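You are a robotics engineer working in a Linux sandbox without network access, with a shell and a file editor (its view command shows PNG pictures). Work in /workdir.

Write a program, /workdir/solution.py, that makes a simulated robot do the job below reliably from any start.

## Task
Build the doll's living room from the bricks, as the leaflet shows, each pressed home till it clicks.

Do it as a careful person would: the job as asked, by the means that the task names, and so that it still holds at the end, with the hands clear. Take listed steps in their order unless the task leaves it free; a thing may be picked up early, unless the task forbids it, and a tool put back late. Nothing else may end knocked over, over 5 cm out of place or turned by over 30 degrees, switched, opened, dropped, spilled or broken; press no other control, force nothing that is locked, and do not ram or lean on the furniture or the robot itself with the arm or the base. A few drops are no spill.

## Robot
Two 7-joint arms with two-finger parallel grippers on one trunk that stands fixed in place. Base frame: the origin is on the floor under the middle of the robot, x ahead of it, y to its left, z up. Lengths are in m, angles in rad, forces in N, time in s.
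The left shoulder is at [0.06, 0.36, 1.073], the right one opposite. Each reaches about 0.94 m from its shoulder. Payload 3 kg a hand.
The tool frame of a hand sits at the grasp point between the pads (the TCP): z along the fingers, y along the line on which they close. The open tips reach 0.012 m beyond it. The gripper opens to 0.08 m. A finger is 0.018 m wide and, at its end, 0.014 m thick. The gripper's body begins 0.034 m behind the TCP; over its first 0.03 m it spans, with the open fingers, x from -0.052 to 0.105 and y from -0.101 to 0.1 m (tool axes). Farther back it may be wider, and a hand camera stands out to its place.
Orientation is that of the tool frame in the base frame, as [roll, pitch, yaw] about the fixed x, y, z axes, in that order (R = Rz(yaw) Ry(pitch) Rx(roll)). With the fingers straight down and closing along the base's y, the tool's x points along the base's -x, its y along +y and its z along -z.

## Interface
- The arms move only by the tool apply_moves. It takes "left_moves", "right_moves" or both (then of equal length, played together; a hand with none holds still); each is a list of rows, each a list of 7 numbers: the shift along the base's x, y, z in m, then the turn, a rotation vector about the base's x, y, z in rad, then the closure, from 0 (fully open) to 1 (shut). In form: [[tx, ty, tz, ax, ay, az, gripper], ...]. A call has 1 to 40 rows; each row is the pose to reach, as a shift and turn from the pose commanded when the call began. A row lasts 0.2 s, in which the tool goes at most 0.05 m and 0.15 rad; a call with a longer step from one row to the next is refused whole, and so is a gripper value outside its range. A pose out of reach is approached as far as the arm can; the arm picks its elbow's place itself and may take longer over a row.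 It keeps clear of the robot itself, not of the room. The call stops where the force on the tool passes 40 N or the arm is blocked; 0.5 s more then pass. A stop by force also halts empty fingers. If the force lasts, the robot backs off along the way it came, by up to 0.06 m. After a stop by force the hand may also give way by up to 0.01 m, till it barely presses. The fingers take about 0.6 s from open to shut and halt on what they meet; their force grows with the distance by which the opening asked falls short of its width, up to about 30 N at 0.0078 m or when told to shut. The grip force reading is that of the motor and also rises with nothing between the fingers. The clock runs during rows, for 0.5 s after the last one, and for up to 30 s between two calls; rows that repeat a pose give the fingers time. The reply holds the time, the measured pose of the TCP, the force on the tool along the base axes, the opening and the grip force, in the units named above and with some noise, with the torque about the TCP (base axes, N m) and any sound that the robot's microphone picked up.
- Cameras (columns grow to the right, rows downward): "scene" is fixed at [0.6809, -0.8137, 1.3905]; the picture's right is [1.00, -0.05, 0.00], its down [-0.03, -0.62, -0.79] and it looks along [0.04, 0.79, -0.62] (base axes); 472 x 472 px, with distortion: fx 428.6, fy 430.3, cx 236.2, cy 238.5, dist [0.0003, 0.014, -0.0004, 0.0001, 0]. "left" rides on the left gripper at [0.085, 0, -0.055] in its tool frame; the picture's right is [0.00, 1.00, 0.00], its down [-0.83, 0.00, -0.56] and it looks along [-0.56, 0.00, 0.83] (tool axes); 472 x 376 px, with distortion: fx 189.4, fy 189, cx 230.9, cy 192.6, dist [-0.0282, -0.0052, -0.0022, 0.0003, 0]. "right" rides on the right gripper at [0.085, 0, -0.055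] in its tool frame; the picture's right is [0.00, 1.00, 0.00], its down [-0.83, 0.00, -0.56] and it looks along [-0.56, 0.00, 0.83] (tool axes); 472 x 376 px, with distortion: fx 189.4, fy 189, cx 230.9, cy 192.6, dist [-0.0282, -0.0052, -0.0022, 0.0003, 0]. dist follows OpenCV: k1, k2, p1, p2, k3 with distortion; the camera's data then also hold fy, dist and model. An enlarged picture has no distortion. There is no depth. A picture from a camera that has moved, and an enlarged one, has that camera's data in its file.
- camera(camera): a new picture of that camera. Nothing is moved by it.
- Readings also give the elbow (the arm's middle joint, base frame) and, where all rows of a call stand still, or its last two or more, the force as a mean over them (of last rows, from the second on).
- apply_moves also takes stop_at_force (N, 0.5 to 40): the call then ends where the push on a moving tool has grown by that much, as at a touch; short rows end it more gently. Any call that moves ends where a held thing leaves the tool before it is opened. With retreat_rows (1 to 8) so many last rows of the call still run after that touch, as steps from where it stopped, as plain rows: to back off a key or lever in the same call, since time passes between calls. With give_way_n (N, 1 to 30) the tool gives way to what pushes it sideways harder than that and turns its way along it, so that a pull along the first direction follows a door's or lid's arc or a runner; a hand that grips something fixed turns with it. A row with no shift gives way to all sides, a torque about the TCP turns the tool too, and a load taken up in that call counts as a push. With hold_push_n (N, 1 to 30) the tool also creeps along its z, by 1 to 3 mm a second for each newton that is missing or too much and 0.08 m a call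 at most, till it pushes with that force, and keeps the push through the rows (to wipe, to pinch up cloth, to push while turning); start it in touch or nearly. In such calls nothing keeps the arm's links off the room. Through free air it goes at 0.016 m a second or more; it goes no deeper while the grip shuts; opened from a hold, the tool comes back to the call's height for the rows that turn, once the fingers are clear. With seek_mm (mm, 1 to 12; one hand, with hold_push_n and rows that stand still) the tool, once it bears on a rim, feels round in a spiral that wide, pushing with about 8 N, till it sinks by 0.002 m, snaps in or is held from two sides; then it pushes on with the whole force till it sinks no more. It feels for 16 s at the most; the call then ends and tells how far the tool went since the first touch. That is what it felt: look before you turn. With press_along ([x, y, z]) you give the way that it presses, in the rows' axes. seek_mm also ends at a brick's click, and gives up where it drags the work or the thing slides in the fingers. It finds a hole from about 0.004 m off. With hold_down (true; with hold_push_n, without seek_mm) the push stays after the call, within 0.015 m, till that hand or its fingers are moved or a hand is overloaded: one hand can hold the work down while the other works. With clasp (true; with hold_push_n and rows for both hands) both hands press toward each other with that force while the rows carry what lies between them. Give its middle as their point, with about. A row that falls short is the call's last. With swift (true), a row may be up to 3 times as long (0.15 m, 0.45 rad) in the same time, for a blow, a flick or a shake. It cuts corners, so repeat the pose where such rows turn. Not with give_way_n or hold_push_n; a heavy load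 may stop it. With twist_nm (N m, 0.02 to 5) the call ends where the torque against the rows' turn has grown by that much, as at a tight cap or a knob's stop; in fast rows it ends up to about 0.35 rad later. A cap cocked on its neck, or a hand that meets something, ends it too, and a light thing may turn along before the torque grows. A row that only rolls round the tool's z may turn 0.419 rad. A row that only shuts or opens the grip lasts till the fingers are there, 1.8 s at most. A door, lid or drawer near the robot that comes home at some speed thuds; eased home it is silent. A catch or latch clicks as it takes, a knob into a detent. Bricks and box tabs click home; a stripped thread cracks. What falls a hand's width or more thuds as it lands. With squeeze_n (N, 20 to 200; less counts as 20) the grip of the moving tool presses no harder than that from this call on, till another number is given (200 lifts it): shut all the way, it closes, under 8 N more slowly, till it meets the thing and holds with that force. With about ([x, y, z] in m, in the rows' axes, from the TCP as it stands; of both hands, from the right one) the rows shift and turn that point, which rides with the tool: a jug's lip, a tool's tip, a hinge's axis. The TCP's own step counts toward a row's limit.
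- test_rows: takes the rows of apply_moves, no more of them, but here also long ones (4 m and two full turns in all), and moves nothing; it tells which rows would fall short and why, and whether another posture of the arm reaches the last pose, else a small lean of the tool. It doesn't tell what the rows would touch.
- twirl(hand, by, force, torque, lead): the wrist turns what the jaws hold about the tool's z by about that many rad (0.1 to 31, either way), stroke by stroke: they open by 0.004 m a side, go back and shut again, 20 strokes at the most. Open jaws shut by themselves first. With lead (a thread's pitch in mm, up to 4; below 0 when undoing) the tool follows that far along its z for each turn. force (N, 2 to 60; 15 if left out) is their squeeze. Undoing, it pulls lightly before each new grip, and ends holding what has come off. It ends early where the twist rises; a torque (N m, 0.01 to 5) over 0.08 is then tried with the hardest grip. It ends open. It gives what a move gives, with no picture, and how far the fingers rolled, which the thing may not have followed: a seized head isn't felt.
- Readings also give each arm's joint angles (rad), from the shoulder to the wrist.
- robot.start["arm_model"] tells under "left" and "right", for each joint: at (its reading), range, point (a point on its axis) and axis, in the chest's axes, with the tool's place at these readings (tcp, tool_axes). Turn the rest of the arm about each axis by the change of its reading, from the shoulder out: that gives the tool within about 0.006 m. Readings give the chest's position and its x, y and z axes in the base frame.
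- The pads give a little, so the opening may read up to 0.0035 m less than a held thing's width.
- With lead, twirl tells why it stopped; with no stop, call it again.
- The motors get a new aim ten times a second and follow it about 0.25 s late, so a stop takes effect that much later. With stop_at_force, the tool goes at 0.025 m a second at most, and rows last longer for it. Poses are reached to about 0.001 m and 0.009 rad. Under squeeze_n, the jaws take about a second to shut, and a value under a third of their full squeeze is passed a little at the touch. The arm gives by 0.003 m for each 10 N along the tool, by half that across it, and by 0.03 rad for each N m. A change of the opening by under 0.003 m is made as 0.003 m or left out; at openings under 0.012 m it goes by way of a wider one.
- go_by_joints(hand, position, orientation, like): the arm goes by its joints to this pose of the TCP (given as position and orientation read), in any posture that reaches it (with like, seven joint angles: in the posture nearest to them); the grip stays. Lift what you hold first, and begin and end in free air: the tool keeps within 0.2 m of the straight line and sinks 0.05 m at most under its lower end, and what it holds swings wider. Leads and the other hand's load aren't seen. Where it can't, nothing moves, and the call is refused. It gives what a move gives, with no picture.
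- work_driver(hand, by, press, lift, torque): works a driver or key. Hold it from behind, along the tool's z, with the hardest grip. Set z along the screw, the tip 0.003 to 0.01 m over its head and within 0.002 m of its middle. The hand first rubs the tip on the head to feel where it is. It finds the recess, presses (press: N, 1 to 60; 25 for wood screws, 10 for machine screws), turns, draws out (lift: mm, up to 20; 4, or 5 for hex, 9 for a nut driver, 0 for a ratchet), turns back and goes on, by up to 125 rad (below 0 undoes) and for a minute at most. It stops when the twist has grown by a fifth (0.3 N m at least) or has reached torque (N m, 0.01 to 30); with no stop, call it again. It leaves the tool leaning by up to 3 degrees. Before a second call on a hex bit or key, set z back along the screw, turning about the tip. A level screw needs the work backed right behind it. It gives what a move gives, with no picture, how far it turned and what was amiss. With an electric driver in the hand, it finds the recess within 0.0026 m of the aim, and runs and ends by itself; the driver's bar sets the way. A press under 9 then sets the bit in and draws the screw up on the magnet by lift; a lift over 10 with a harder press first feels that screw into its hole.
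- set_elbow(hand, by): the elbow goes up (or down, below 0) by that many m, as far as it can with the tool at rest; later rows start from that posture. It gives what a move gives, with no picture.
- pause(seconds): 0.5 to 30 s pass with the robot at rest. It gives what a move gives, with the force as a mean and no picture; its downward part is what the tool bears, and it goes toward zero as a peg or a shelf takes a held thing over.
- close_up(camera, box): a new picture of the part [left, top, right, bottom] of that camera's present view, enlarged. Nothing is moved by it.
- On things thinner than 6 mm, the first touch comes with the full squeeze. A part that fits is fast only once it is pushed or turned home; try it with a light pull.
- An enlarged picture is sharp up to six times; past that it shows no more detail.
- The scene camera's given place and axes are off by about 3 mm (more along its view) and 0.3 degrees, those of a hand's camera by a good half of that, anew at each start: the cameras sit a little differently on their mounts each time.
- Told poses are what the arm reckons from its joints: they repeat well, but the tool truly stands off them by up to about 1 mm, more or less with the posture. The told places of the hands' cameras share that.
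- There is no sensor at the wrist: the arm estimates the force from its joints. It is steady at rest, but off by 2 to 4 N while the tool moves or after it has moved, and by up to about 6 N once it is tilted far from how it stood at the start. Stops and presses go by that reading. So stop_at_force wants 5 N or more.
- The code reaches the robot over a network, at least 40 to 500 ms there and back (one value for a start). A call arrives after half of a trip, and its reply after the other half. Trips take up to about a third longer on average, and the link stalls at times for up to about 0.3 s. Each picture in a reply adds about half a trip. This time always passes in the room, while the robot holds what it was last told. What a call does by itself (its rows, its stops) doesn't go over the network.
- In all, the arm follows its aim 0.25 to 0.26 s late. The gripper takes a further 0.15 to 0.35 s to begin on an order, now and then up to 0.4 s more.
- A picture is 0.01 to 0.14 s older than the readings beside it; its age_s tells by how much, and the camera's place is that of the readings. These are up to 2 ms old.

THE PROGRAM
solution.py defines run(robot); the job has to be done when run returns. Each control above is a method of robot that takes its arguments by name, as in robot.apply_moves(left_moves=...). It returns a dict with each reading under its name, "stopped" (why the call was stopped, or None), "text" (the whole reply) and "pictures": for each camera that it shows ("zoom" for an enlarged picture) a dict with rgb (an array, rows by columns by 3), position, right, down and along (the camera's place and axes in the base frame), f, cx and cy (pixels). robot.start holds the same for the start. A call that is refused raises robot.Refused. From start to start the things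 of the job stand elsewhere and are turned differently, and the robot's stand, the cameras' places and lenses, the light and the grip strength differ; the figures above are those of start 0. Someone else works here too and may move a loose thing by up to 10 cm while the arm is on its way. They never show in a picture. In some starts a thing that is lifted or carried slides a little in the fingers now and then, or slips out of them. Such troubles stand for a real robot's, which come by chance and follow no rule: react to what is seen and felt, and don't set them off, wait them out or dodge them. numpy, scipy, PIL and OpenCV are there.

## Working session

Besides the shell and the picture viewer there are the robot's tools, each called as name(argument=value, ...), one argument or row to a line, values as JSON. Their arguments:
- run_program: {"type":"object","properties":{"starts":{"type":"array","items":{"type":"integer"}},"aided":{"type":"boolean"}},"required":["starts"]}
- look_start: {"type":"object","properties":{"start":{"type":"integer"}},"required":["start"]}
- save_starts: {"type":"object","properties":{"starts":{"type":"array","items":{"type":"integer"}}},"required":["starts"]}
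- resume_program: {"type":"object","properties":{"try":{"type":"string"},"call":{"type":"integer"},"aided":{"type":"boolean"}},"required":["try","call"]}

Start 0 reads:
time_s: 0.0
left_position: [0.672, 0.1841, 1.0164]
left_orientation: [3.141, -0.002, 3.141]
left_contact_force: [0.0, 0.0, 0.0]
left_moment: [0.0, 0.0, 0.0]
left_opening: 0.0799
left_grasp_force: 0.0
left_joint angles: [0.197, 0.316, 0.091, 1.789, -0.031, 1.04, 0.3]
left_elbow: [0.2321, 0.3181, 1.3479]
right_position: [0.4736, -0.2603, 1.0361]
right_orientation: [-3.141, 0.0, 3.142]
right_contact_force: [0.0, 0.0, 0.0]
right_moment: [0.0, 0.0, 0.0]
right_opening: 0.0799
right_grasp_force: 0.1
right_joint angles: [0.124, -0.328, 0.11, 2.515, 0.044, 0.953, 0.202]
right_elbow: [0.035, -0.354, 1.3991]
chest position: [0.0001, -0.0, 1.073]
chest axes: [[1.0, 0.0, 0.0], [0.0, 1.0, 0.0], [0.0, 0.0, 1.0]]
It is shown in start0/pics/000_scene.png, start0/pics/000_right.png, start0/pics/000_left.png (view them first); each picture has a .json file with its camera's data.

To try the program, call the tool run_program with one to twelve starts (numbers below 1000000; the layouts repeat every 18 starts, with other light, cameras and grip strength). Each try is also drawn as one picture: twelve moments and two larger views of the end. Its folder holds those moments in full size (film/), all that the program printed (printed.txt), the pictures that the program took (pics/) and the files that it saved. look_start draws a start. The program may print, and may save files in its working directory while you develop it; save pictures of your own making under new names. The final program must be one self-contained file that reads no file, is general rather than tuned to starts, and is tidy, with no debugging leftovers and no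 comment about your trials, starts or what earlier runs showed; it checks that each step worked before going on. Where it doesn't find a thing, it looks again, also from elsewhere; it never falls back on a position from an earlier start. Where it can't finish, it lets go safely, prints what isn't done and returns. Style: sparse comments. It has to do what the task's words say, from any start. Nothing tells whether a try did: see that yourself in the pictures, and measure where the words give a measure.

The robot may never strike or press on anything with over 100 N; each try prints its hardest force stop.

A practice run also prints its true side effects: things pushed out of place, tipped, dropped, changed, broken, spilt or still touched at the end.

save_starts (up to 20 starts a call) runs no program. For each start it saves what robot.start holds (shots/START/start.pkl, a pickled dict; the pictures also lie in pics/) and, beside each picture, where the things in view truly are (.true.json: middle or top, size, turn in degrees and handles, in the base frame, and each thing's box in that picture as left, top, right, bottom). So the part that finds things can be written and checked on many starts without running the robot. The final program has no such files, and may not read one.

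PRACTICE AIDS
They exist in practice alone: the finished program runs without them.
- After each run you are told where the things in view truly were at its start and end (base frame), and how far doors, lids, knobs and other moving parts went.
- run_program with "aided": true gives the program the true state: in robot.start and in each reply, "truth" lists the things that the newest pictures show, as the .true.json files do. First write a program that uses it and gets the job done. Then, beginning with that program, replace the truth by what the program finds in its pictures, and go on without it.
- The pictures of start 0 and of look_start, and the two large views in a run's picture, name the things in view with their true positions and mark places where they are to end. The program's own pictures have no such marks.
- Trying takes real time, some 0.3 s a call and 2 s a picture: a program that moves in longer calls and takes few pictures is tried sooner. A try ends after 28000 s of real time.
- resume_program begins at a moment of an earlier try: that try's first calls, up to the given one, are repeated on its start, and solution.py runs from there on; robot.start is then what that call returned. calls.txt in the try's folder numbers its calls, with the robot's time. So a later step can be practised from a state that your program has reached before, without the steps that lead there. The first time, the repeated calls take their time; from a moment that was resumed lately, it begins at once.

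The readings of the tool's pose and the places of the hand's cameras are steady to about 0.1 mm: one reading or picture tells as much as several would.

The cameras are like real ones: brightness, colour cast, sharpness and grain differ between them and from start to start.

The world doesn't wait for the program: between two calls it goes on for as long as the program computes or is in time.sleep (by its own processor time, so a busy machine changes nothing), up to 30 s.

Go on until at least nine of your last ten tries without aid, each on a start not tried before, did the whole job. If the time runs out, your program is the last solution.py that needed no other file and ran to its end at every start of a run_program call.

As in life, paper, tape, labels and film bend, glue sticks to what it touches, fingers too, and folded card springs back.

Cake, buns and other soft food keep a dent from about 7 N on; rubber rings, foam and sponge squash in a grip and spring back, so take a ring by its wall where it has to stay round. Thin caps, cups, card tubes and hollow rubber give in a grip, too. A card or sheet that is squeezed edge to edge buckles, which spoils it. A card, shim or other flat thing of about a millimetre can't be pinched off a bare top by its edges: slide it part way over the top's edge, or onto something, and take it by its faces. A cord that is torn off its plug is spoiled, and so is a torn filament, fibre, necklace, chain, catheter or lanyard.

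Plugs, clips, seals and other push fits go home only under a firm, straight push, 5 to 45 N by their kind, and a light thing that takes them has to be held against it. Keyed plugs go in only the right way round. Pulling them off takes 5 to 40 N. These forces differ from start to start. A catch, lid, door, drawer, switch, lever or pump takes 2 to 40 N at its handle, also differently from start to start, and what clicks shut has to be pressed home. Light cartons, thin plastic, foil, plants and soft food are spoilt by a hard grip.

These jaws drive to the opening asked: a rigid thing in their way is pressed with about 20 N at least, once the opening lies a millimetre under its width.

```bash
cd /workdir; ls -laR . | head -50; cat start0/pics/*.json; nproc; free -g; python3 -c "import cv2, scipy, numpy; print(cv2.__version__, scipy.__version__, numpy.__version__)"; pip list 2>/dev/null
```

```text
.:
total 16
drwxr-xr-x  4 agent agent 4096 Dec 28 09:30 .
drwxr-xr-x 22 root  root  4096 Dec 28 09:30 ..
drwxr-xr-x  2 agent agent 4096 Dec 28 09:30 pics
drwxr-xr-x  3 agent agent 4096 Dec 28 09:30 start0

./pics:
total 8
drwxr-xr-x 2 agent agent 4096 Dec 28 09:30 .
drwxr-xr-x 4 agent agent 4096 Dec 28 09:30 ..

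./start0:
total 12
drwxr-xr-x 3 agent agent 4096 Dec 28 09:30 .
drwxr-xr-x 4 agent agent 4096 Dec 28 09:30 ..
drwxr-xr-x 2 agent agent 4096 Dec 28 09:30 pics

./start0/pics:
total 820
drwxr-xr-x 2 agent agent   4096 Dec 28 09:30 .
drwxr-xr-x 3 agent agent   4096 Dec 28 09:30 ..
-rw-r--r-- 1 agent agent    273 Jan  1  1970 000_left.json
-rw-r--r-- 1 agent agent 238954 Jan  1  1970 000_left.png
-rw-r--r-- 1 agent agent    276 Jan  1  1970 000_right.json
-rw-r--r-- 1 agent agent 231626 Jan  1  1970 000_right.png
-rw-r--r-- 1 agent agent    275 Jan  1  1970 000_scene.json
-rw-r--r-- 1 agent agent 341196 Jan  1  1970 000_scene.png
{"position": [0.5876, 0.185, 1.0722], "right": [-0.0013, 1.0, 0.0001], "down": [0.8291, 0.001, 0.5591], "along": [0.5591, 0.0009, -0.8291], "f": 189.4, "cx": 230.9, "cy": 192.6, "fy": 189.0, "dist": [-0.0282, -0.0052, -0.0022, 0.0003, 0], "model": "radial", "age_s": 0.023}{"position": [0.3884, -0.2603, 1.0906], "right": [-0.0006, 1.0, 0.0007], "down": [0.8278, 0.0001, 0.5611], "along": [0.5611, 0.0009, -0.8278], "f": 189.4, "cx": 230.9, "cy": 192.6, "fy": 189.0, "dist": [-0.0282, -0.0052, -0.0022, 0.0003, 0], "model": "radial", "age_s": 0.047}{"position": [0.6809, -0.8137, 1.3905], "right": [0.999, -0.0451, 0.0], "down": [-0.0279, -0.6169, -0.7865], "along": [0.0355, 0.7857, -0.6176], "f": 428.6, "cx": 236.2, "cy": 238.5, "fy": 430.3, "dist": [0.0003, 0.014, -0.0004, 0.0001, 0], "model": "radial", "age_s": 0.031}2
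               total        used        free      shared  buff/cache   available
Mem:               3           0           3           0           0           3
Swap:              0           0           0
4.12.0 1.16.1 2.3.5
```

View /workdir/start0/pics/000_scene.png

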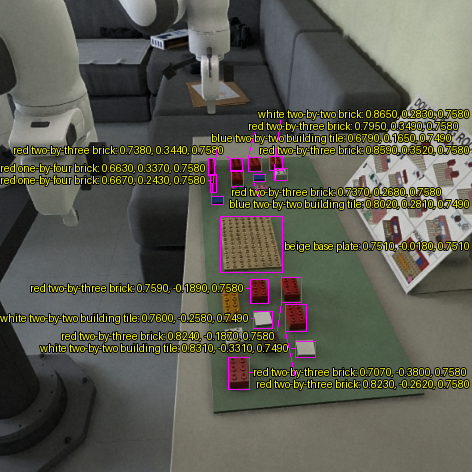

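View /workdir/start0/pics/000_right.png

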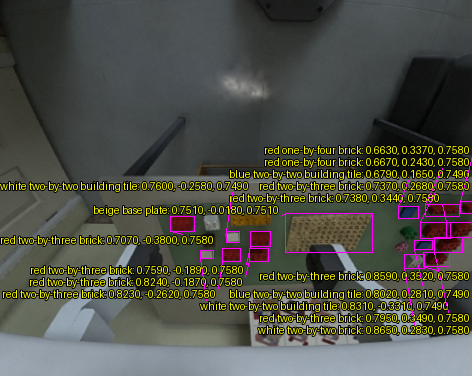

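View /workdir/start0/pics/000_left.png

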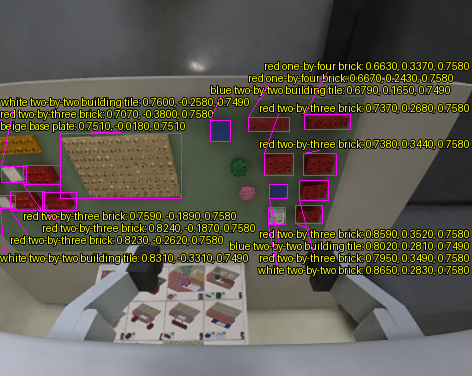

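save_starts(
  starts=[0,1,2,3,4,5,6,7,8,9,10,11,12,13,14,15,16,17],
)

```text
shots/0: start.pkl, pics/000_scene.true.json, pics/000_right.true.json, pics/000_left.true.json
shots/1: start.pkl, pics/000_scene.true.json, pics/000_right.true.json, pics/000_left.true.json
shots/2: start.pkl, pics/000_scene.true.json, pics/000_right.true.json, pics/000_left.true.json
shots/3: start.pkl, pics/000_scene.true.json, pics/000_right.true.json, pics/000_left.true.json
shots/4: start.pkl, pics/000_scene.true.json, pics/000_right.true.json, pics/000_left.true.json
shots/5: start.pkl, pics/000_scene.true.json, pics/000_right.true.json, pics/000_left.true.json
shots/6: start.pkl, pics/000_scene.true.json, pics/000_right.true.json, pics/000_left.true.json
shots/7: start.pkl, pics/000_scene.true.json, pics/000_right.true.json, pics/000_left.true.json
shots/8: start.pkl, pics/000_scene.true.json, pics/000_right.true.json, pics/000_left.true.json
shots/9: start.pkl, pics/000_scene.true.json, pics/000_right.true.json, pics/000_left.true.json
shots/10: start.pkl, pics/000_scene.true.json, pics/000_right.true.json, pics/000_left.true.json
shots/11: start.pkl, pics/000_scene.true.json, pics/000_right.true.json, pics/000_left.true.json
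shots/12: start.pkl, pics/000_scene.true.json, pics/000_right.true.json, pics/000_left.true.json
shots/13: start.pkl, pics/000_scene.true.json, pics/000_right.true.json, pics/000_left.true.json
shots/14: start.pkl, pics/000_scene.true.json, pics/000_right.true.json, pics/000_left.true.json
shots/15: start.pkl, pics/000_scene.true.json, pics/000_right.true.json, pics/000_left.true.json
shots/16: start.pkl, pics/000_scene.true.json, pics/000_right.true.json, pics/000_left.true.json
shots/17: start.pkl, pics/000_scene.true.json, pics/000_right.true.json, pics/000_left.true.json
```

look_start(
  start=1,
)

```text
time_s: 0.0
left_position: [0.5513, 0.1588, 1.0553]
left_orientation: [3.141, 0.0, 3.142]
left_contact_force: [0.0, 0.0, 0.0]
left_moment: [0.0, 0.0, 0.0]
left_opening: 0.0799
left_grasp_force: 0.2
left_joint angles: [0.295, -0.033, 0.093, 2.15, 0.003, 1.025, 0.386]
left_elbow: [0.1271, 0.3318, 1.3919]
right_position: [0.4753, -0.2426, 1.0386]
right_orientation: [3.141, 0.0, 3.14]
right_contact_force: [0.0, 0.0, 0.0]
right_moment: [0.0, 0.0, 0.0]
right_opening: 0.0799
right_grasp_force: 0.0
right_joint angles: [0.133, -0.314, 0.138, 2.494, 0.052, 0.96, 0.236]
right_elbow: [0.0391, -0.3511, 1.399]
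chest position: [0.0, -0.0, 1.073]
chest axes: [[1.0, 0.0, 0.0], [0.0, 1.0, 0.0], [0.0, 0.0, 1.0]]
pictures: runs/002_start1/pics/000_scene.png, runs/002_start1/pics/000_right.png, runs/002_start1/pics/000_left.png
```

```bash
cd /workdir; cat shots/0/pics/000_scene.true.json; echo; ls shots/0/pics; python3 -c "
import pickle
d=pickle.load(open('shots/0/start.pkl','rb'))
for k,v in d.items():
    if k=='pictures':
        for kk,vv in v.items(): print(kk,{a:(b if a!='rgb' else b.shape) for a,b in vv.items()})
    else: print(k,repr(v))
"
```

```text
{"time_s": 0.0, "things": [{"name": "beige base plate", "centre": [0.751, -0.018, 0.751], "size": [0.192, 0.128, 0.011], "yaw": -88.0, "tilt": 0, "foot_top_z": [0.746, 0.757], "box": [220, 216, 282, 272]}, {"name": "red two-by-three brick", "centre": [0.859, 0.352, 0.758], "size": [0.048, 0.032, 0.023], "yaw": -88.0, "tilt": 0, "foot_top_z": [0.746, 0.769], "box": [269, 156, 282, 170]}, {"name": "red two-by-three brick", "centre": [0.738, 0.344, 0.758], "size": [0.048, 0.032, 0.023], "yaw": 94.0, "tilt": 0, "foot_top_z": [0.746, 0.769], "box": [230, 158, 242, 171]}, {"name": "red two-by-three brick", "centre": [0.759, -0.189, 0.758], "size": [0.048, 0.032, 0.023], "yaw": 90.0, "tilt": 0, "foot_top_z": [0.746, 0.769], "box": [250, 279, 268, 303]}, {"name": "red two-by-three brick", "centre": [0.707, -0.38, 0.758], "size": [0.048, 0.032, 0.023], "yaw": 91.0, "tilt": 0, "foot_top_z": [0.746, 0.769], "box": [228, 357, 249, 389]}, {"name": "red two-by-three brick", "centre": [0.824, -0.187, 0.758], "size": [0.048, 0.032, 0.023], "yaw": -88.0, "tilt": 0, "foot_top_z": [0.746, 0.769], "box": [281, 277, 301, 302]}, {"name": "red two-by-three brick", "centre": [0.737, 0.268, 0.758], "size": [0.048, 0.032, 0.023], "yaw": -87.0, "tilt":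 0, "foot_top_z": [0.746, 0.769], "box": [231, 170, 243, 186]}, {"name": "blue two-by-two building tile", "centre": [0.802, 0.281, 0.749], "size": [0.032, 0.032, 0.006], "yaw": 90.0, "tilt": 0, "foot_top_z": [0.746, 0.752], "box": [253, 174, 265, 181]}, {"name": "white two-by-two building tile", "centre": [0.76, -0.258, 0.749], "size": [0.032, 0.032, 0.006], "yaw": -84.0, "tilt": 0, "foot_top_z": [0.746, 0.752], "box": [253, 311, 272, 328]}, {"name": "white two-by-two building tile", "centre": [0.831, -0.331, 0.749], "size": [0.032, 0.032, 0.006], "yaw": -92.0, "tilt": 0, "foot_top_z": [0.746, 0.752], "box": [295, 341, 315, 357]}, {"name": "blue two-by-two building tile", "centre": [0.679, 0.165, 0.749], "size": [0.032, 0.032, 0.006], "yaw": 92.0, "tilt": 0, "foot_top_z": [0.746, 0.752], "box": [211, 196, 223, 204]}, {"name": "red one-by-four brick", "centre": [0.667, 0.243, 0.758], "size": [0.064, 0.016, 0.023], "yaw": 92.0, "tilt": 0, "foot_top_z": [0.746, 0.769], "box": [210, 174, 216, 192]}, {"name": "red one-by-four brick", "centre": [0.663, 0.337, 0.758], "size": [0.064, 0.016, 0.023], "yaw": 93.0, "tilt": 0, "foot_top_z": [0.746, 0.769], "box": [208, 158, 214, 175]}, {"name": "red two-by-three brick", "centre": [0.795, 0.349, 0.758], "size": [0.048, 0.032, 0.023], "yaw": 96.0, "tilt": 0, "foot_top_z": [0.746, 0.769], "box": [248, 157, 261, 171]}, {"name": "red two-by-three brick", "centre": [0.823, -0.262, 0.758], "size": [0.048, 0.032, 0.023], "yaw": -86.0, "tilt": 0, "foot_top_z": [0.746, 0.769], "box": [285, 304, 306, 331]}, {"name": "white two-by-two brick", "centre": [0.865, 0.283, 0.758], "size": [0.032, 0.032, 0.023], "yaw": 93.0, "tilt": 0, "foot_top_z": [0.746, 0.769], "box": [274, 168, 287, 180]}]}
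000_left.json
000_left.png
000_left.true.json
000_right.json
000_right.png
000_right.true.json
000_scene.json
000_scene.png
000_scene.true.json
stopped None
text 'time_s: 0.0\nleft_position: [0.672, 0.1841, 1.0164]\nleft_orientation: [3.141, -0.002, 3.141]\nleft_contact_force: [0.0, 0.0, 0.0]\nleft_moment: [0.0, 0.0, 0.0]\nleft_opening: 0.0799\nleft_grasp_force: 0.0\nleft_joint angles: [0.197, 0.316, 0.091, 1.789, -0.031, 1.04, 0.3]\nleft_elbow: [0.2321, 0.3181, 1.3479]\nright_position: [0.4736, -0.2603, 1.0361]\nright_orientation: [-3.141, 0.0, 3.142]\nright_contact_force: [0.0, 0.0, 0.0]\nright_moment: [0.0, 0.0, 0.0]\nright_opening: 0.0799\nright_grasp_force: 0.1\nright_joint angles: [0.124, -0.328, 0.11, 2.515, 0.044, 0.953, 0.202]\nright_elbow: [0.035, -0.354, 1.3991]\nchest position: [0.0001, -0.0, 1.073]\nchest axes: [[1.0, 0.0, 0.0], [0.0, 1.0, 0.0], [0.0, 0.0, 1.0]]'
time_s 0.0
left_position [0.672, 0.1841, 1.0164]
left_orientation [3.141, -0.002, 3.141]
left_contact_force [0.0, 0.0, 0.0]
left_moment [0.0, 0.0, 0.0]
left_opening 0.0799
left_grasp_force 0.0
left_joint angles [0.197, 0.316, 0.091, 1.789, -0.031, 1.04, 0.3]
left_elbow [0.2321, 0.3181, 1.3479]
right_position [0.4736, -0.2603, 1.0361]
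right_orientation [-3.141, 0.0, 3.142]
right_contact_force [0.0, 0.0, 0.0]
right_moment [0.0, 0.0, 0.0]
right_opening 0.0799
right_grasp_force 0.1
right_joint angles [0.124, -0.328, 0.11, 2.515, 0.044, 0.953, 0.202]
right_elbow [0.035, -0.354, 1.3991]
chest position [0.0001, -0.0, 1.073]
chest axes [[1.0, 0.0, 0.0], [0.0, 1.0, 0.0], [0.0, 0.0, 1.0]]
scene {'position': array([ 0.6809, -0.8137,  1.3905]), 'right': array([ 0.999 , -0.0451,  0.    ]), 'down': array([-0.0279, -0.6169, -0.7865]), 'along': array([ 0.0355,  0.7857, -0.6176]), 'f': 428.6, 'cx': 236.2, 'cy': 238.5, 'fy': 430.3, 'dist': array([ 0.0003,  0.014 , -0.0004,  0.0001,  0.    ]), 'model': 'radial', 'age_s': 0.031, 'rgb': (472, 472, 3)}
right {'position': array([ 0.3884, -0.2603,  1.0906]), 'right': array([-6.e-04,  1.e+00,  7.e-04]), 'down': array([8.278e-01, 1.000e-04, 5.611e-01]), 'along': array([ 0.5611,  0.0009, -0.8278]), 'f': 189.4, 'cx': 230.9, 'cy': 192.6, 'fy': 189.0, 'dist': array([-0.0282, -0.0052, -0.0022,  0.0003,  0.    ]), 'model': 'radial', 'age_s': 0.047, 'rgb': (376, 472, 3)}
left {'position': array([0.5876, 0.185 , 1.0722]), 'right': array([-1.3e-03,  1.0e+00,  1.0e-04]), 'down': array([0.8291, 0.001 , 0.5591]), 'along': array([ 0.5591,  0.0009, -0.8291]), 'f': 189.4, 'cx': 230.9, 'cy': 192.6, 'fy': 189.0, 'dist': array([-0.0282, -0.0052, -0.0022,  0.0003,  0.    ]), 'model': 'radial', 'age_s': 0.023, 'rgb': (376, 472, 3)}
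arm_model {'left': {'at': [0.19792, 0.31678, 0.09023, 1.78844, -0.03124, 1.04004, 0.3002], 'range': [[-2.86234, 2.86234], [-1.72788, 1.72788], [-2.86234, 2.86234], [0.10472, 3.03687], [-2.86234, 2.86234], [-0.57596, 3.12414], [-3.64774, 2.07694]], 'point': [[0.06, 0.36, 0.0], [0.06, 0.36, 0.0], [0.1565, 0.3406, 0.3003], [0.2316, 0.318, 0.2747], [0.5883, 0.2103, 0.1506], [0.5883, 0.2103, 0.1506], [0.6722, 0.1843, 0.0434]], 'axis': [[0.0, 0.0, -1.0], [0.1967, 0.9805, 0.0], [-0.3054, 0.0613, -0.9503], [0.2799, 0.9596, -0.0281], [-0.8228, 0.2548, 0.5081], [0.2952, 0.9554, -0.0012], [0.0024, 0.0005, 1.0]], 'slides': [False, False, False, False, False, False, False], 'tcp': [0.6719, 0.1842, -0.0566], 'tool_axes': [[-1.0, -0.0005, 0.0024], [-0.0005, 1.0, -0.0005], [-0.0024, -0.0005, -1.0]]}, 'right': {'at': [0.12462, -0.32777, 0.10908, 2.51572, 0.04311, 0.95208, 0.20316], 'range': [[-2.86234, 2.86234], [-1.72788, 1.72788], [-2.86234, 2.86234], [0.10472, 3.03687], [-2.86234, 2.86234], [-0.57596, 3.12414], [-3.64774, 2.07694]], 'point': [[0.06, -0.36, 0.0], [0.06, -0.36, 0.0], [-0.041, -0.3726, 0.2992], [0.035, -0.3541, 0.3256], [0.3875, -0.2779, 0.1701], [0.3875, -0.2779, 0.1701], [0.4737, -0.2602, 0.0631]], 'axis': [[0.0, 0.0, 1.0], [-0.1242, 0.9923, 0.0], [-0.3195, -0.04, 0.9468], [-0.2258, 0.9735, -0.0351], [0.798, 0.1642, -0.5799], [-0.2015, 0.9795, 0.0001], [0.0001, 0.0001, -1.0]], 'slides': [False, False, False, False, False, False, False], 'tcp': [0.4737, -0.2602, -0.0369], 'tool_axes': [[-1.0, 0.0003, -0.0001], [0.0003, 1.0, 0.0001], [0.0001, 0.0001, -1.0]]}}
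```

```bash
cd /workdir; mkdir -p v; python3 -c "
from PIL import Image
for cam in ['scene','left','right']:
    ims=[Image.open(f'shots/{i}/pics/000_{cam}.png') for i in range(18)]
    w,h=ims[0].size
    for part in range(2):
        M=Image.new('RGB',(w*3,h*3))
        for k in range(9): M.paste(ims[part*9+k],((k%3)*w,(k//3)*h))
        M.save(f'v/{cam}_{part}.png')
"
```

```text
(no output)
```

View /workdir/v/scene_0.png

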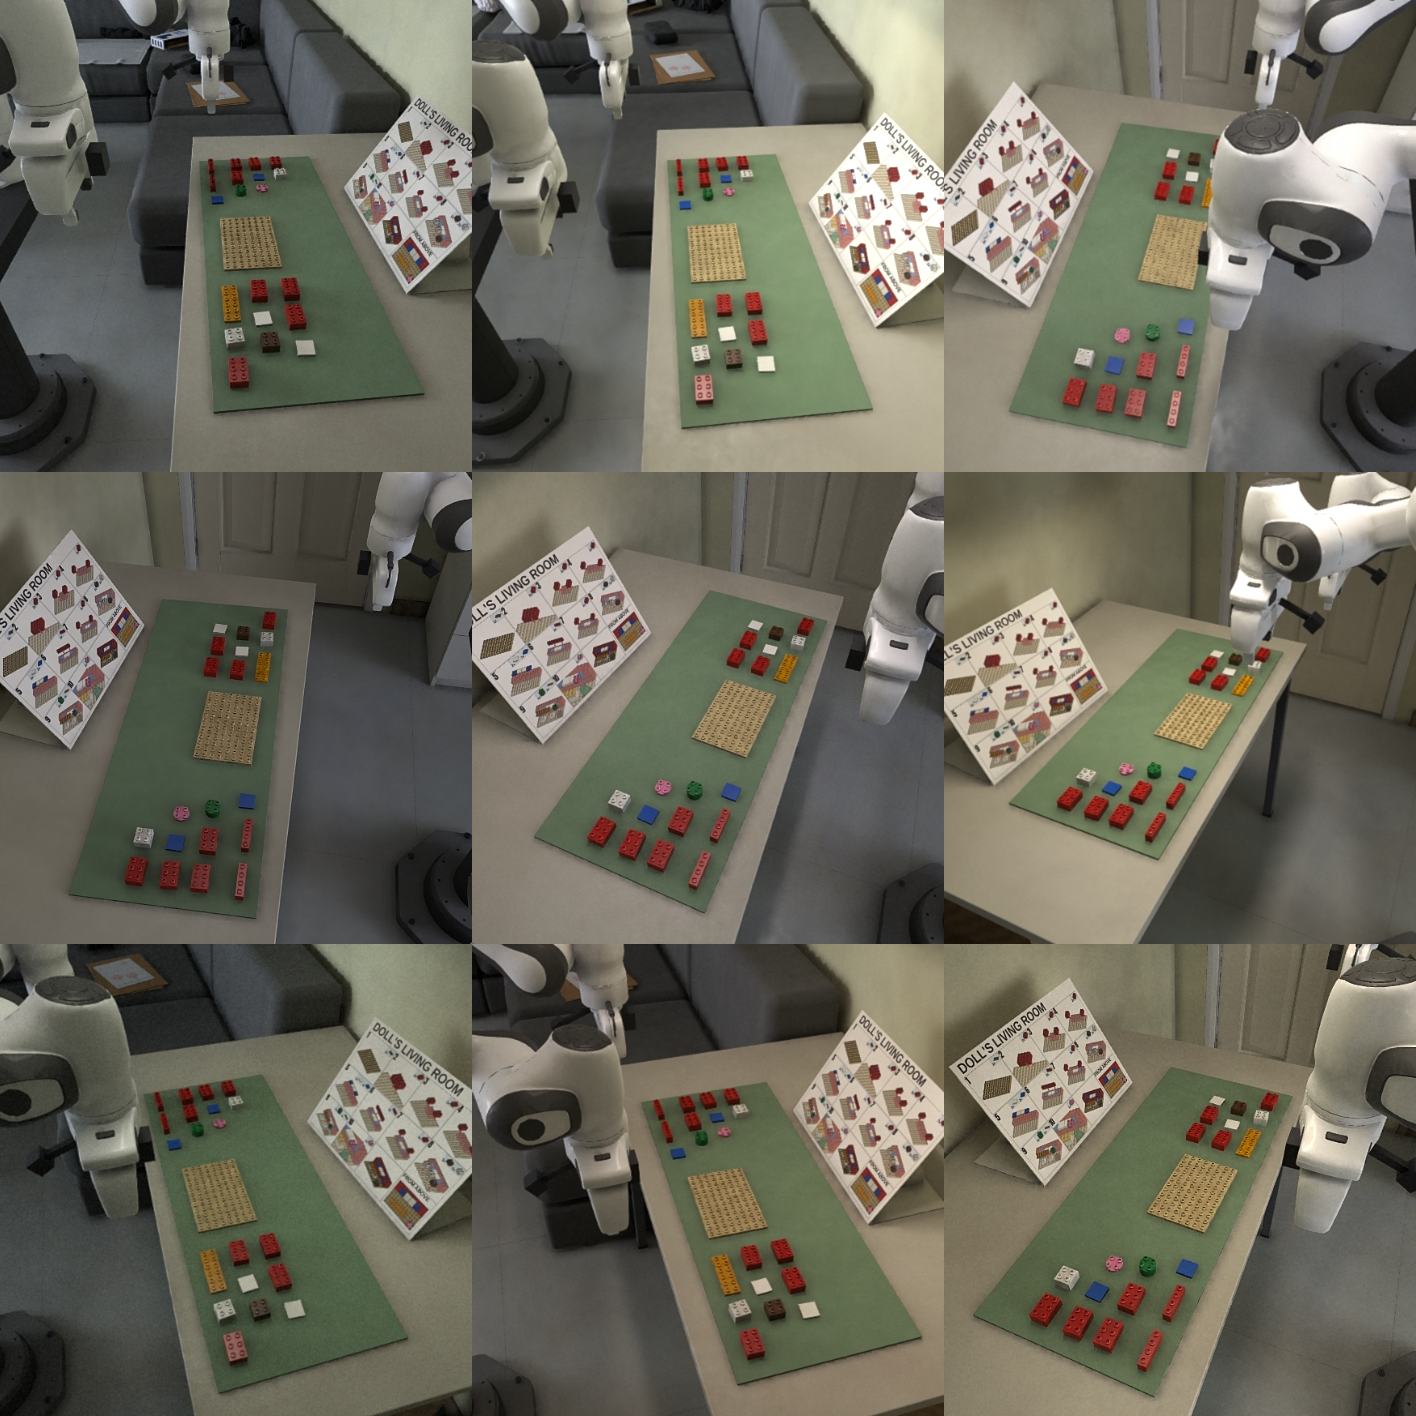

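View /workdir/v/scene_1.png

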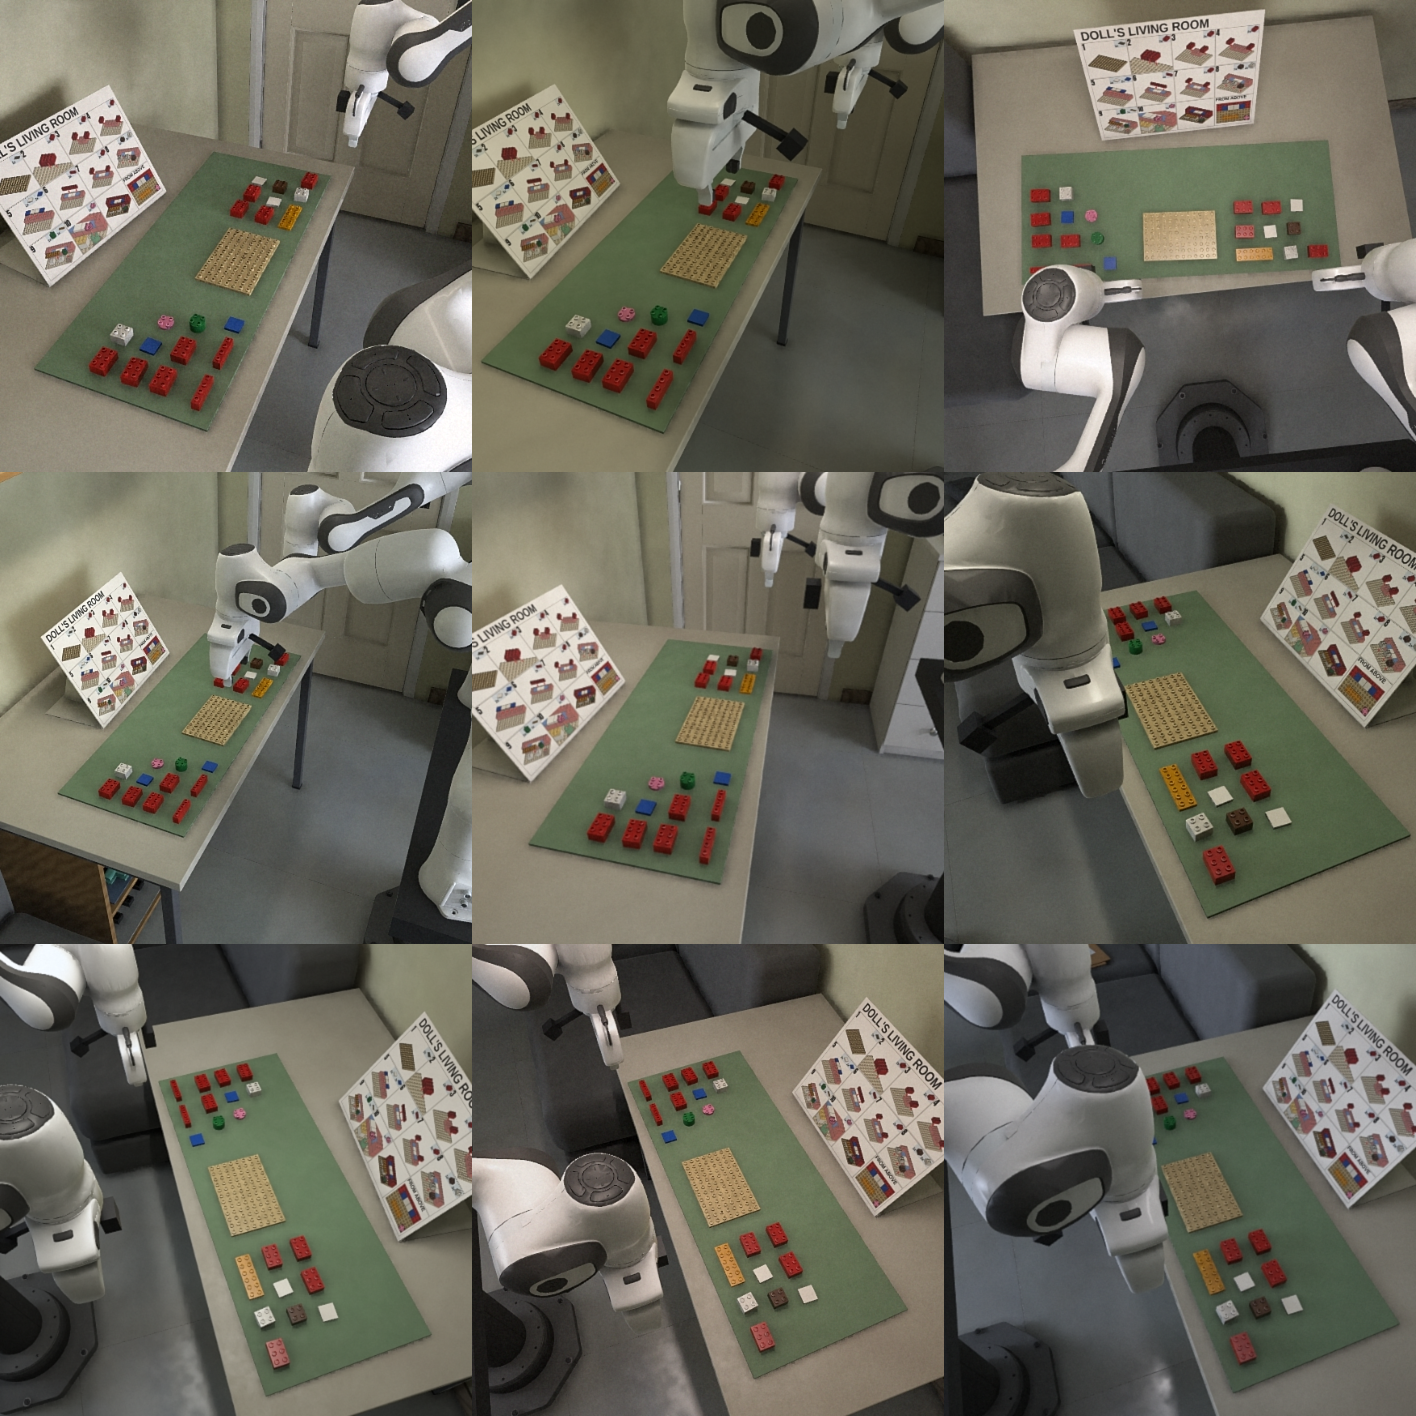

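```bash
cd /workdir; python3 -c "
import json,pickle,numpy as np
names=set()
for i in range(18):
    T={}
    for c in ['scene','left','right']:
        for t in json.load(open(f'shots/{i}/pics/000_{c}.true.json'))['things']:
            T[(t['name'],tuple(t['centre']))]=t
            names.add((t['name'],tuple(t['size'])))
    d=pickle.load(open(f'shots/{i}/start.pkl','rb'))
    b=[t for t in T.values() if 'base' in t['name']][0]
    C=np.array([t['centre'] for t in T.values()])
    print(i,len(T),b['centre'],b['yaw'],b['foot_top_z'],C.min(0)[:2],C.max(0)[:2],d['left_position'],d['right_position'],d['chest position'],d['pictures']['scene']['position'],d['pictures']['left']['f'],d['pictures']['right']['f'],d['pictures']['left']['rgb'].shape)
for n in sorted(names): print(n)
"
```

```text
0 16 [0.751, -0.018, 0.751] -88.0 [0.746, 0.757] [ 0.663 -0.38 ] [0.865 0.352] [0.672, 0.1841, 1.0164] [0.4736, -0.2603, 1.0361] [0.0001, -0.0, 1.073] [ 0.6809 -0.8137  1.3905] 189.4 189.4 (376, 472, 3)
1 16 [0.759, -0.029, 0.751] -89.0 [0.746, 0.757] [ 0.673 -0.39 ] [0.875 0.34 ] [0.5513, 0.1588, 1.0553] [0.4753, -0.2426, 1.0386] [0.0, -0.0, 1.073] [ 0.6967 -0.7633  1.5026] 189.4 189.4 (376, 472, 3)
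2 16 [0.76, -0.017, 0.751] -89.0 [0.746, 0.757] [ 0.678 -0.378] [0.879 0.351] [0.614, 0.2179, 1.0735] [0.6151, -0.3097, 1.013] [-0.0001, -0.0, 1.0729] [0.6189 0.5541 1.6424] 189.4 189.4 (376, 472, 3)
3 16 [0.76, -0.007, 0.751] -89.0 [0.746, 0.757] [ 0.676 -0.367] [0.877 0.362] [0.3852, 0.6253, 1.006] [0.475, -0.2307, 0.9984] [0.0003, -0.0001, 1.0729] [0.6197 0.7629 1.7723] 189.4 189.4 (376, 472, 3)
4 16 [0.749, -0.016, 0.751] -94.0 [0.746, 0.757] [ 0.671 -0.372] [0.891 0.346] [0.5015, 0.1145, 1.0599] [0.4806, -0.2631, 1.0117] [-0.0, 0.0001, 1.0729] [0.5671 0.6579 1.5854] 189.4 189.4 (376, 472, 3)
5 16 [0.751, -0.057, 0.751] -90.0 [0.746, 0.757] [ 0.674 -0.416] [0.875 0.31 ] [0.5604, 0.0957, 1.0871] [0.5084, -0.3123, 1.0217] [0.0, 0.0, 1.073] [0.3083 0.9619 1.5979] 189.4 189.4 (376, 472, 3)
6 16 [0.745, -0.046, 0.751] -90.0 [0.746, 0.757] [ 0.668 -0.406] [0.868 0.32 ] [0.4946, 0.1842, 1.0181] [0.5622, -0.2594, 1.0586] [-0.0002, -0.0001, 1.0731] [ 0.5961 -0.7487  1.5626] 189.4 189.4 (376, 472, 3)
7 16 [0.765, -0.034, 0.751] -91.0 [0.746, 0.757] [ 0.694 -0.392] [0.894 0.33 ] [0.5738, 0.158, 1.0498] [0.4943, -0.2773, 1.0506] [-0.0001, -0.0, 1.0731] [ 0.4544 -0.9705  1.7278] 189.4 189.4 (376, 472, 3)
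8 16 [0.752, 0.013, 0.751] -93.0 [0.746, 0.757] [ 0.679 -0.343] [0.89  0.376] [0.506, 0.2298, 1.0567] [0.5525, -0.3163, 1.0739] [0.0001, -0.0001, 1.0731] [0.5123 0.6931 1.5214] 189.4 189.4 (376, 472, 3)
9 16 [0.76, -0.065, 0.751] -92.0 [0.746, 0.757] [ 0.69  -0.423] [0.89  0.299] [0.4048, 0.5993, 1.0099] [0.5736, -0.3172, 0.9818] [-0.0001, -0.0001, 1.073] [0.4145 0.8513 1.6019] 189.4 189.4 (376, 472, 3)
10 16 [0.747, -0.043, 0.751] -90.0 [0.746, 0.757] [ 0.668 -0.402] [0.868 0.324] [0.6201, 0.1896, 1.081] [0.5286, -0.3062, 1.0069] [-0.0001, 0.0002, 1.073] [0.409  0.7131 1.391 ] 189.4 189.4 (376, 472, 3)
11 16 [0.754, 0.053, 0.751] -94.0 [0.746, 0.757] [ 0.674 -0.302] [0.898 0.416] [0.6176, 0.2382, 1.0131] [0.599, -0.2668, 1.0634] [-0.0, 0.0, 1.0729] [0.601  0.0676 1.8471] 189.4 189.4 (376, 472, 3)
12 16 [0.746, 0.045, 0.751] -92.0 [0.746, 0.757] [ 0.677 -0.313] [0.881 0.408] [0.6131, 0.2369, 1.0728] [0.607, -0.1926, 1.0594] [0.0002, 0.0001, 1.0729] [0.1746 1.3283 1.8624] 189.4 189.4 (376, 472, 3)
13 16 [0.738, -0.033, 0.751] -93.0 [0.746, 0.757] [ 0.665 -0.389] [0.875 0.33 ] [0.512, 0.1521, 1.088] [0.6369, -0.2815, 1.0367] [0.0002, 0.0, 1.073] [0.5856 0.7942 1.378 ] 189.4 189.4 (376, 472, 3)
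14 16 [0.75, 0.062, 0.751] -92.0 [0.746, 0.757] [ 0.681 -0.296] [0.884 0.425] [0.5773, 0.2688, 1.0444] [0.5217, -0.2579, 1.027] [-0.0001, 0.0001, 1.0729] [ 0.4684 -0.6619  1.44  ] 189.4 189.4 (376, 472, 3)
15 16 [0.748, -0.067, 0.751] -88.0 [0.746, 0.757] [ 0.66  -0.428] [0.862 0.303] [0.5672, 0.1544, 0.9981] [0.4498, -0.2763, 1.0795] [0.0, -0.0001, 1.0732] [ 0.5693 -0.6033  1.6859] 189.4 189.4 (376, 472, 3)
16 16 [0.748, -0.027, 0.751] -88.0 [0.746, 0.757] [ 0.656 -0.388] [0.858 0.345] [0.5768, 0.1818, 1.0478] [0.5113, -0.2841, 0.9911] [0.0001, -0.0001, 1.073] [ 0.5352 -0.5564  1.6531] 189.4 189.4 (376, 472, 3)
17 16 [0.736, 0.062, 0.751] -90.0 [0.746, 0.757] [ 0.656 -0.298] [0.857 0.429] [0.5465, 0.1956, 1.0519] [0.5274, -0.1897, 1.0853] [0.0002, 0.0001, 1.073] [ 0.4933 -0.4983  1.6196] 189.4 189.4 (376, 472, 3)
('beige base plate', (0.192, 0.128, 0.011))
('blue two-by-two building tile', (0.032, 0.032, 0.006))
('red one-by-four brick', (0.064, 0.016, 0.023))
('red two-by-three brick', (0.048, 0.032, 0.023))
('white two-by-two brick', (0.032, 0.032, 0.023))
('white two-by-two building tile', (0.032, 0.032, 0.006))
```

```bash
cd /workdir; cat > solution.py <<'E'
import numpy as np, pickle
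from scipy.spatial.transform import Rotation as Rot
def run(robot):
    s=robot.start
    def go(hand,pos,R,g=0):
        nonlocal s
        p0=np.array(s[hand+'_position']);R0=Rot.from_euler('xyz',s[hand+'_orientation'])
        d=np.array(pos)-p0; w=(R*R0.inv()).as_rotvec()
        n=int(max(np.linalg.norm(d)/0.04,np.linalg.norm(w)/0.12))+1
        rows=[list(d*k/n)+list(w*k/n)+[g] for k in range(1,n+1)]
        s=robot.apply_moves(**{hand+'_moves':rows})
        print(s['text']); print(s['pictures'].keys())
    down=Rot.from_euler('xyz',[np.pi,0,np.pi])
    go('left',[0.85,0.10,1.10],Rot.from_rotvec([0,-0.35,0])*down)
    r=robot.camera(camera='left'); print(r['text'])
    r=robot.close_up(camera='left',box=[100,60,300,260]); print(r['text'],{k:v for k,v in r['pictures']['zoom'].items() if k!='rgb'},r['pictures']['zoom']['rgb'].shape)
    r=robot.close_up(camera='scene',box=[120,0,330,150]); print(r['text'],{k:v for k,v in r['pictures']['zoom'].items() if k!='rgb'},r['pictures']['zoom']['rgb'].shape)
E
```

```text
(no output)
```

run_program(
  starts=[11],
)

```text
start 11: the program ran to its end; ended at 4 s after 4 calls; force stops 0; side effects: none; picture: runs/003_start11/film.png
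truly, at the start (base frame, m): beige base plate middle [0.754, 0.053, 0.751], turned -94.0 degrees; red two-by-three brick middle [0.898, 0.411, 0.758], turned -94.0 degrees; red two-by-three brick middle [0.777, 0.415, 0.758], turned 88.0 degrees; red two-by-three brick middle [0.745, -0.117, 0.758], turned 84.0 degrees; red two-by-three brick middle [0.674, -0.302, 0.758], turned 85.0 degrees; red two-by-three brick middle [0.81, -0.122, 0.758], turned -94.0 degrees; red two-by-three brick middle [0.769, 0.34, 0.758], turned -92.0 degrees; blue two-by-two building tile middle [0.834, 0.346, 0.749], turned 84.0 degrees; white two-by-two building tile middle [0.739, -0.187, 0.749], turned -90.0 degrees; white two-by-two building tile middle [0.802, -0.266, 0.749], turned -97.0 degrees; blue two-by-two building tile middle [0.7, 0.243, 0.749], turned 86.0 degrees; red one-by-four brick middle [0.696, 0.322, 0.758], turned 86.0 degrees; red one-by-four brick middle [0.701, 0.416, 0.758], turned 87.0 degrees; red two-by-three brick middle [0.834, 0.414, 0.758], turned 90.0 degrees; red two-by-three brick middle [0.801, -0.196, 0.758], turned -92.0 degrees; white two-by-two brick middle [0.897, 0.342, 0.758], turned 87.0 degrees
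truly, at the end (base frame, m): beige base plate middle [0.754, 0.053, 0.751], turned -94.0 degrees; red two-by-three brick middle [0.898, 0.411, 0.758], turned -94.0 degrees; red two-by-three brick middle [0.777, 0.415, 0.758], turned 88.0 degrees; red two-by-three brick middle [0.745, -0.117, 0.758], turned 84.0 degrees; red two-by-three brick middle [0.674, -0.302, 0.758], turned 85.0 degrees; red two-by-three brick middle [0.81, -0.122, 0.758], turned -94.0 degrees; red two-by-three brick middle [0.769, 0.34, 0.758], turned -92.0 degrees; blue two-by-two building tile middle [0.834, 0.346, 0.749], turned 84.0 degrees; white two-by-two building tile middle [0.739, -0.187, 0.749], turned -90.0 degrees; white two-by-two building tile middle [0.802, -0.266, 0.749], turned -97.0 degrees; blue two-by-two building tile middle [0.7, 0.243, 0.749], turned 86.0 degrees; red one-by-four brick middle [0.696, 0.322, 0.758], turned 86.0 degrees; red one-by-four brick middle [0.701, 0.416, 0.758], turned 87.0 degrees; red two-by-three brick middle [0.834, 0.414, 0.758], turned 90.0 degrees; red two-by-three brick middle [0.801, -0.196, 0.758], turned -92.0 degrees; white two-by-two brick middle [0.897, 0.342, 0.758], turned 87.0 degrees
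time_s: 2.6
left_position: [0.85, 0.0997, 1.1005]
left_orientation: [-3.14, 0.351, 3.14]
left_contact_force: [-0.7, 0.5, 0.8]
left_moment: [-0.1, -0.2, -0.09]
left_opening: 0.08
left_grasp_force: 0.0
left_joint angles: [0.309, 0.846, 0.066, 0.82, -0.182, 1.148, 0.389]
left_elbow: [0.336, 0.266, 1.2211]
right_position: [0.599, -0.267, 1.0634]
right_orientation: [-3.138, 0.0, 3.14]
right_contact_force: [-0.5, 0.6, 1.2]
right_moment: [-0.02, -0.12, 0.0]
right_opening: 0.08
right_grasp_force: 0.0
right_joint angles: [0.099, 0.007, 0.072, 2.08, -0.003, 1.056, 0.176]
right_elbow: [0.1429, -0.3461, 1.3881]
left joints allow a turn about the tool's z of: [4.189, -1.745]
chest position: [-0.0, 0.0, 1.0729]
chest axes: [[1.0, -0.0001, 0.0], [0.0001, 1.0, 0.0], [0.0, 0.0, 1.0]]
dict_keys([])
taken
1.83 times; it has an f, cx and cy of its own {'position': array([0.7521, 0.1001, 1.1229]), 'right': array([1.4e-03, 1.0e+00, 2.0e-04]), 'down': array([ 0.5821, -0.0009,  0.8131]), 'along': array([ 0.8131, -0.0009, -0.5821]), 'f': 345.8, 'cx': 295.2, 'cy': 249.8, 'age_s': 0.026} (376, 472, 3)
2.25 times; it has an f, cx and cy of its own {'position': array([0.601 , 0.0676, 1.8471]), 'right': array([-0.1063, -0.9943,  0.    ]), 'down': array([-0.9858,  0.1054, -0.1306]), 'along': array([ 0.1298, -0.0139, -0.9914]), 'f': 935.2, 'cx': 261.0, 'cy': 536.6, 'age_s': 0.103} (472, 472, 3)
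```

```bash
cd /workdir; ls runs/003_start11 runs/003_start11/*; cat runs/003_start11/calls.txt; python3 -c "
from PIL import Image
import glob
fs=sorted(glob.glob('runs/003_start11/pics/*.png'))
print(fs)
fs=fs[-3:]
M=Image.new('RGB',(472*3,472))
for k,f in enumerate(fs): M.paste(Image.open(f),(472*k,0))
M.save('v/a.png')"
```

```text
runs/003_start11/calls.txt
runs/003_start11/film.png
runs/003_start11/printed.txt
runs/003_start11/solution.py

runs/003_start11:
calls.txt
film
film.png
pics
printed.txt
solution.py

runs/003_start11/film:
00_0s.png
01_0s.png
02_0s.png
03_0s.png
04_0s.png
05_0s.png
06_4s.png
07_4s.png
08_4s.png
09_4s.png
10_4s.png
11_4s.png

runs/003_start11/pics:
000_left.json
000_left.png
000_right.json
000_right.png
000_scene.json
000_scene.png
002_left.json
002_left.png
003_zoom.json
003_zoom.png
004_zoom.json
004_zoom.png
1 2.6 s apply_moves
2 2.9 s camera
3 3.2 s close_up
4 3.6 s close_up
['runs/003_start11/pics/000_left.png', 'runs/003_start11/pics/000_right.png', 'runs/003_start11/pics/000_scene.png', 'runs/003_start11/pics/002_left.png', 'runs/003_start11/pics/003_zoom.png', 'runs/003_start11/pics/004_zoom.png']
```

View /workdir/v/a.png

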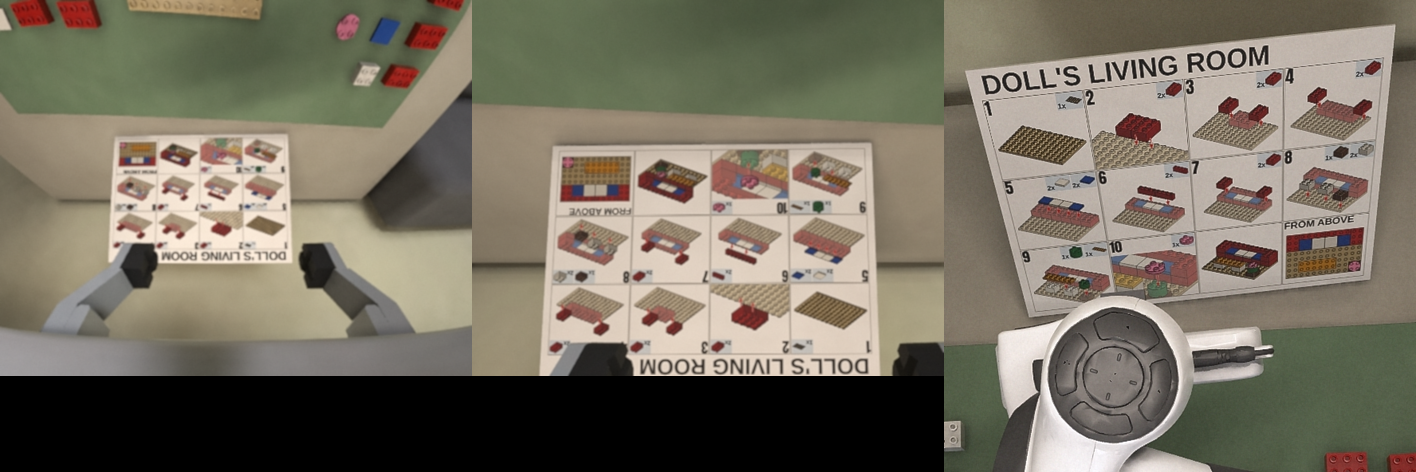

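```bash
cd /workdir; cat > solution.py <<'E'
import numpy as np, pickle
from scipy.spatial.transform import Rotation as Rot
def run(robot):
    s=robot.start
    def go(hand,pos,R,g=0):
        nonlocal s
        p0=np.array(s[hand+'_position']);R0=Rot.from_euler('xyz',s[hand+'_orientation'])
        d=np.array(pos)-p0; w=(R*R0.inv()).as_rotvec()
        n=int(max(np.linalg.norm(d)/0.04,np.linalg.norm(w)/0.12))+1
        rows=[list(d*k/n)+list(w*k/n)+[g] for k in range(1,n+1)]
        s=robot.apply_moves(**{hand+'_moves':rows})
        print(s[hand+'_position'],s['stopped'])
    down=Rot.from_euler('xyz',[np.pi,0,np.pi])
    for b in [[130,25,209,104],[180,20,259,99],[245,12,324,91],[145,70,224,149],[195,65,274,144],[245,60,324,139]]:
        robot.close_up(camera='scene',box=b)
    go('left',[0.93,0.10,1.0],Rot.from_rotvec([0,-0.45,0])*down)
    r=robot.camera(camera='left')
E
```

```text
(no output)
```

run_program(
  starts=[11],
)

```text
start 11: the program ran to its end; ended at 5 s after 8 calls; force stops 0; side effects: none; picture: runs/004_start11/film.png
truly, at the start (base frame, m): beige base plate middle [0.754, 0.053, 0.751], turned -94.0 degrees; red two-by-three brick middle [0.898, 0.411, 0.758], turned -94.0 degrees; red two-by-three brick middle [0.777, 0.415, 0.758], turned 88.0 degrees; red two-by-three brick middle [0.745, -0.117, 0.758], turned 84.0 degrees; red two-by-three brick middle [0.674, -0.302, 0.758], turned 85.0 degrees; red two-by-three brick middle [0.81, -0.122, 0.758], turned -94.0 degrees; red two-by-three brick middle [0.769, 0.34, 0.758], turned -92.0 degrees; blue two-by-two building tile middle [0.834, 0.346, 0.749], turned 84.0 degrees; white two-by-two building tile middle [0.739, -0.187, 0.749], turned -90.0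 degrees; white two-by-two building tile middle [0.802, -0.266, 0.749], turned -97.0 degrees; blue two-by-two building tile middle [0.7, 0.243, 0.749], turned 86.0 degrees; red one-by-four brick middle [0.696, 0.322, 0.758], turned 86.0 degrees; red one-by-four brick middle [0.701, 0.416, 0.758], turned 87.0 degrees; red two-by-three brick middle [0.834, 0.414, 0.758], turned 90.0 degrees; red two-by-three brick middle [0.801, -0.196, 0.758], turned -92.0 degrees; white two-by-two brick middle [0.897, 0.342, 0.758], turned 87.0 degrees
truly, at the end (base frame, m): beige base plate middle [0.754, 0.053, 0.751], turned -94.0 degrees; red two-by-three brick middle [0.898, 0.411, 0.758], turned -94.0 degrees; red two-by-three brick middle [0.777, 0.415, 0.758], turned 88.0 degrees; red two-by-three brick middle [0.745, -0.117, 0.758], turned 84.0 degrees; red two-by-three brick middle [0.674, -0.302, 0.758], turned 85.0 degrees; red two-by-three brick middle [0.81, -0.122, 0.758], turned -94.0 degrees; red two-by-three brick middle [0.769, 0.34, 0.758], turned -92.0 degrees; blue two-by-two building tile middle [0.834, 0.346, 0.749], turned 84.0 degrees; white two-by-two building tile middle [0.739, -0.187, 0.749], turned -90.0 degrees; white two-by-two building tile middle [0.802, -0.266, 0.749], turned -97.0 degrees; blue two-by-two building tile middle [0.7, 0.243, 0.749], turned 86.0 degrees; red one-by-four brick middle [0.696, 0.322, 0.758], turned 86.0 degrees; red one-by-four brick middle [0.701, 0.416, 0.758], turned 87.0 degrees; red two-by-three brick middle [0.834, 0.414, 0.758], turned 90.0 degrees; red two-by-three brick middle [0.801, -0.196, 0.758], turned -92.0 degrees; white two-by-two brick middle [0.897, 0.342, 0.758], turned 87.0 degrees
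[0.8981, 0.1138, 1.0012] None
```

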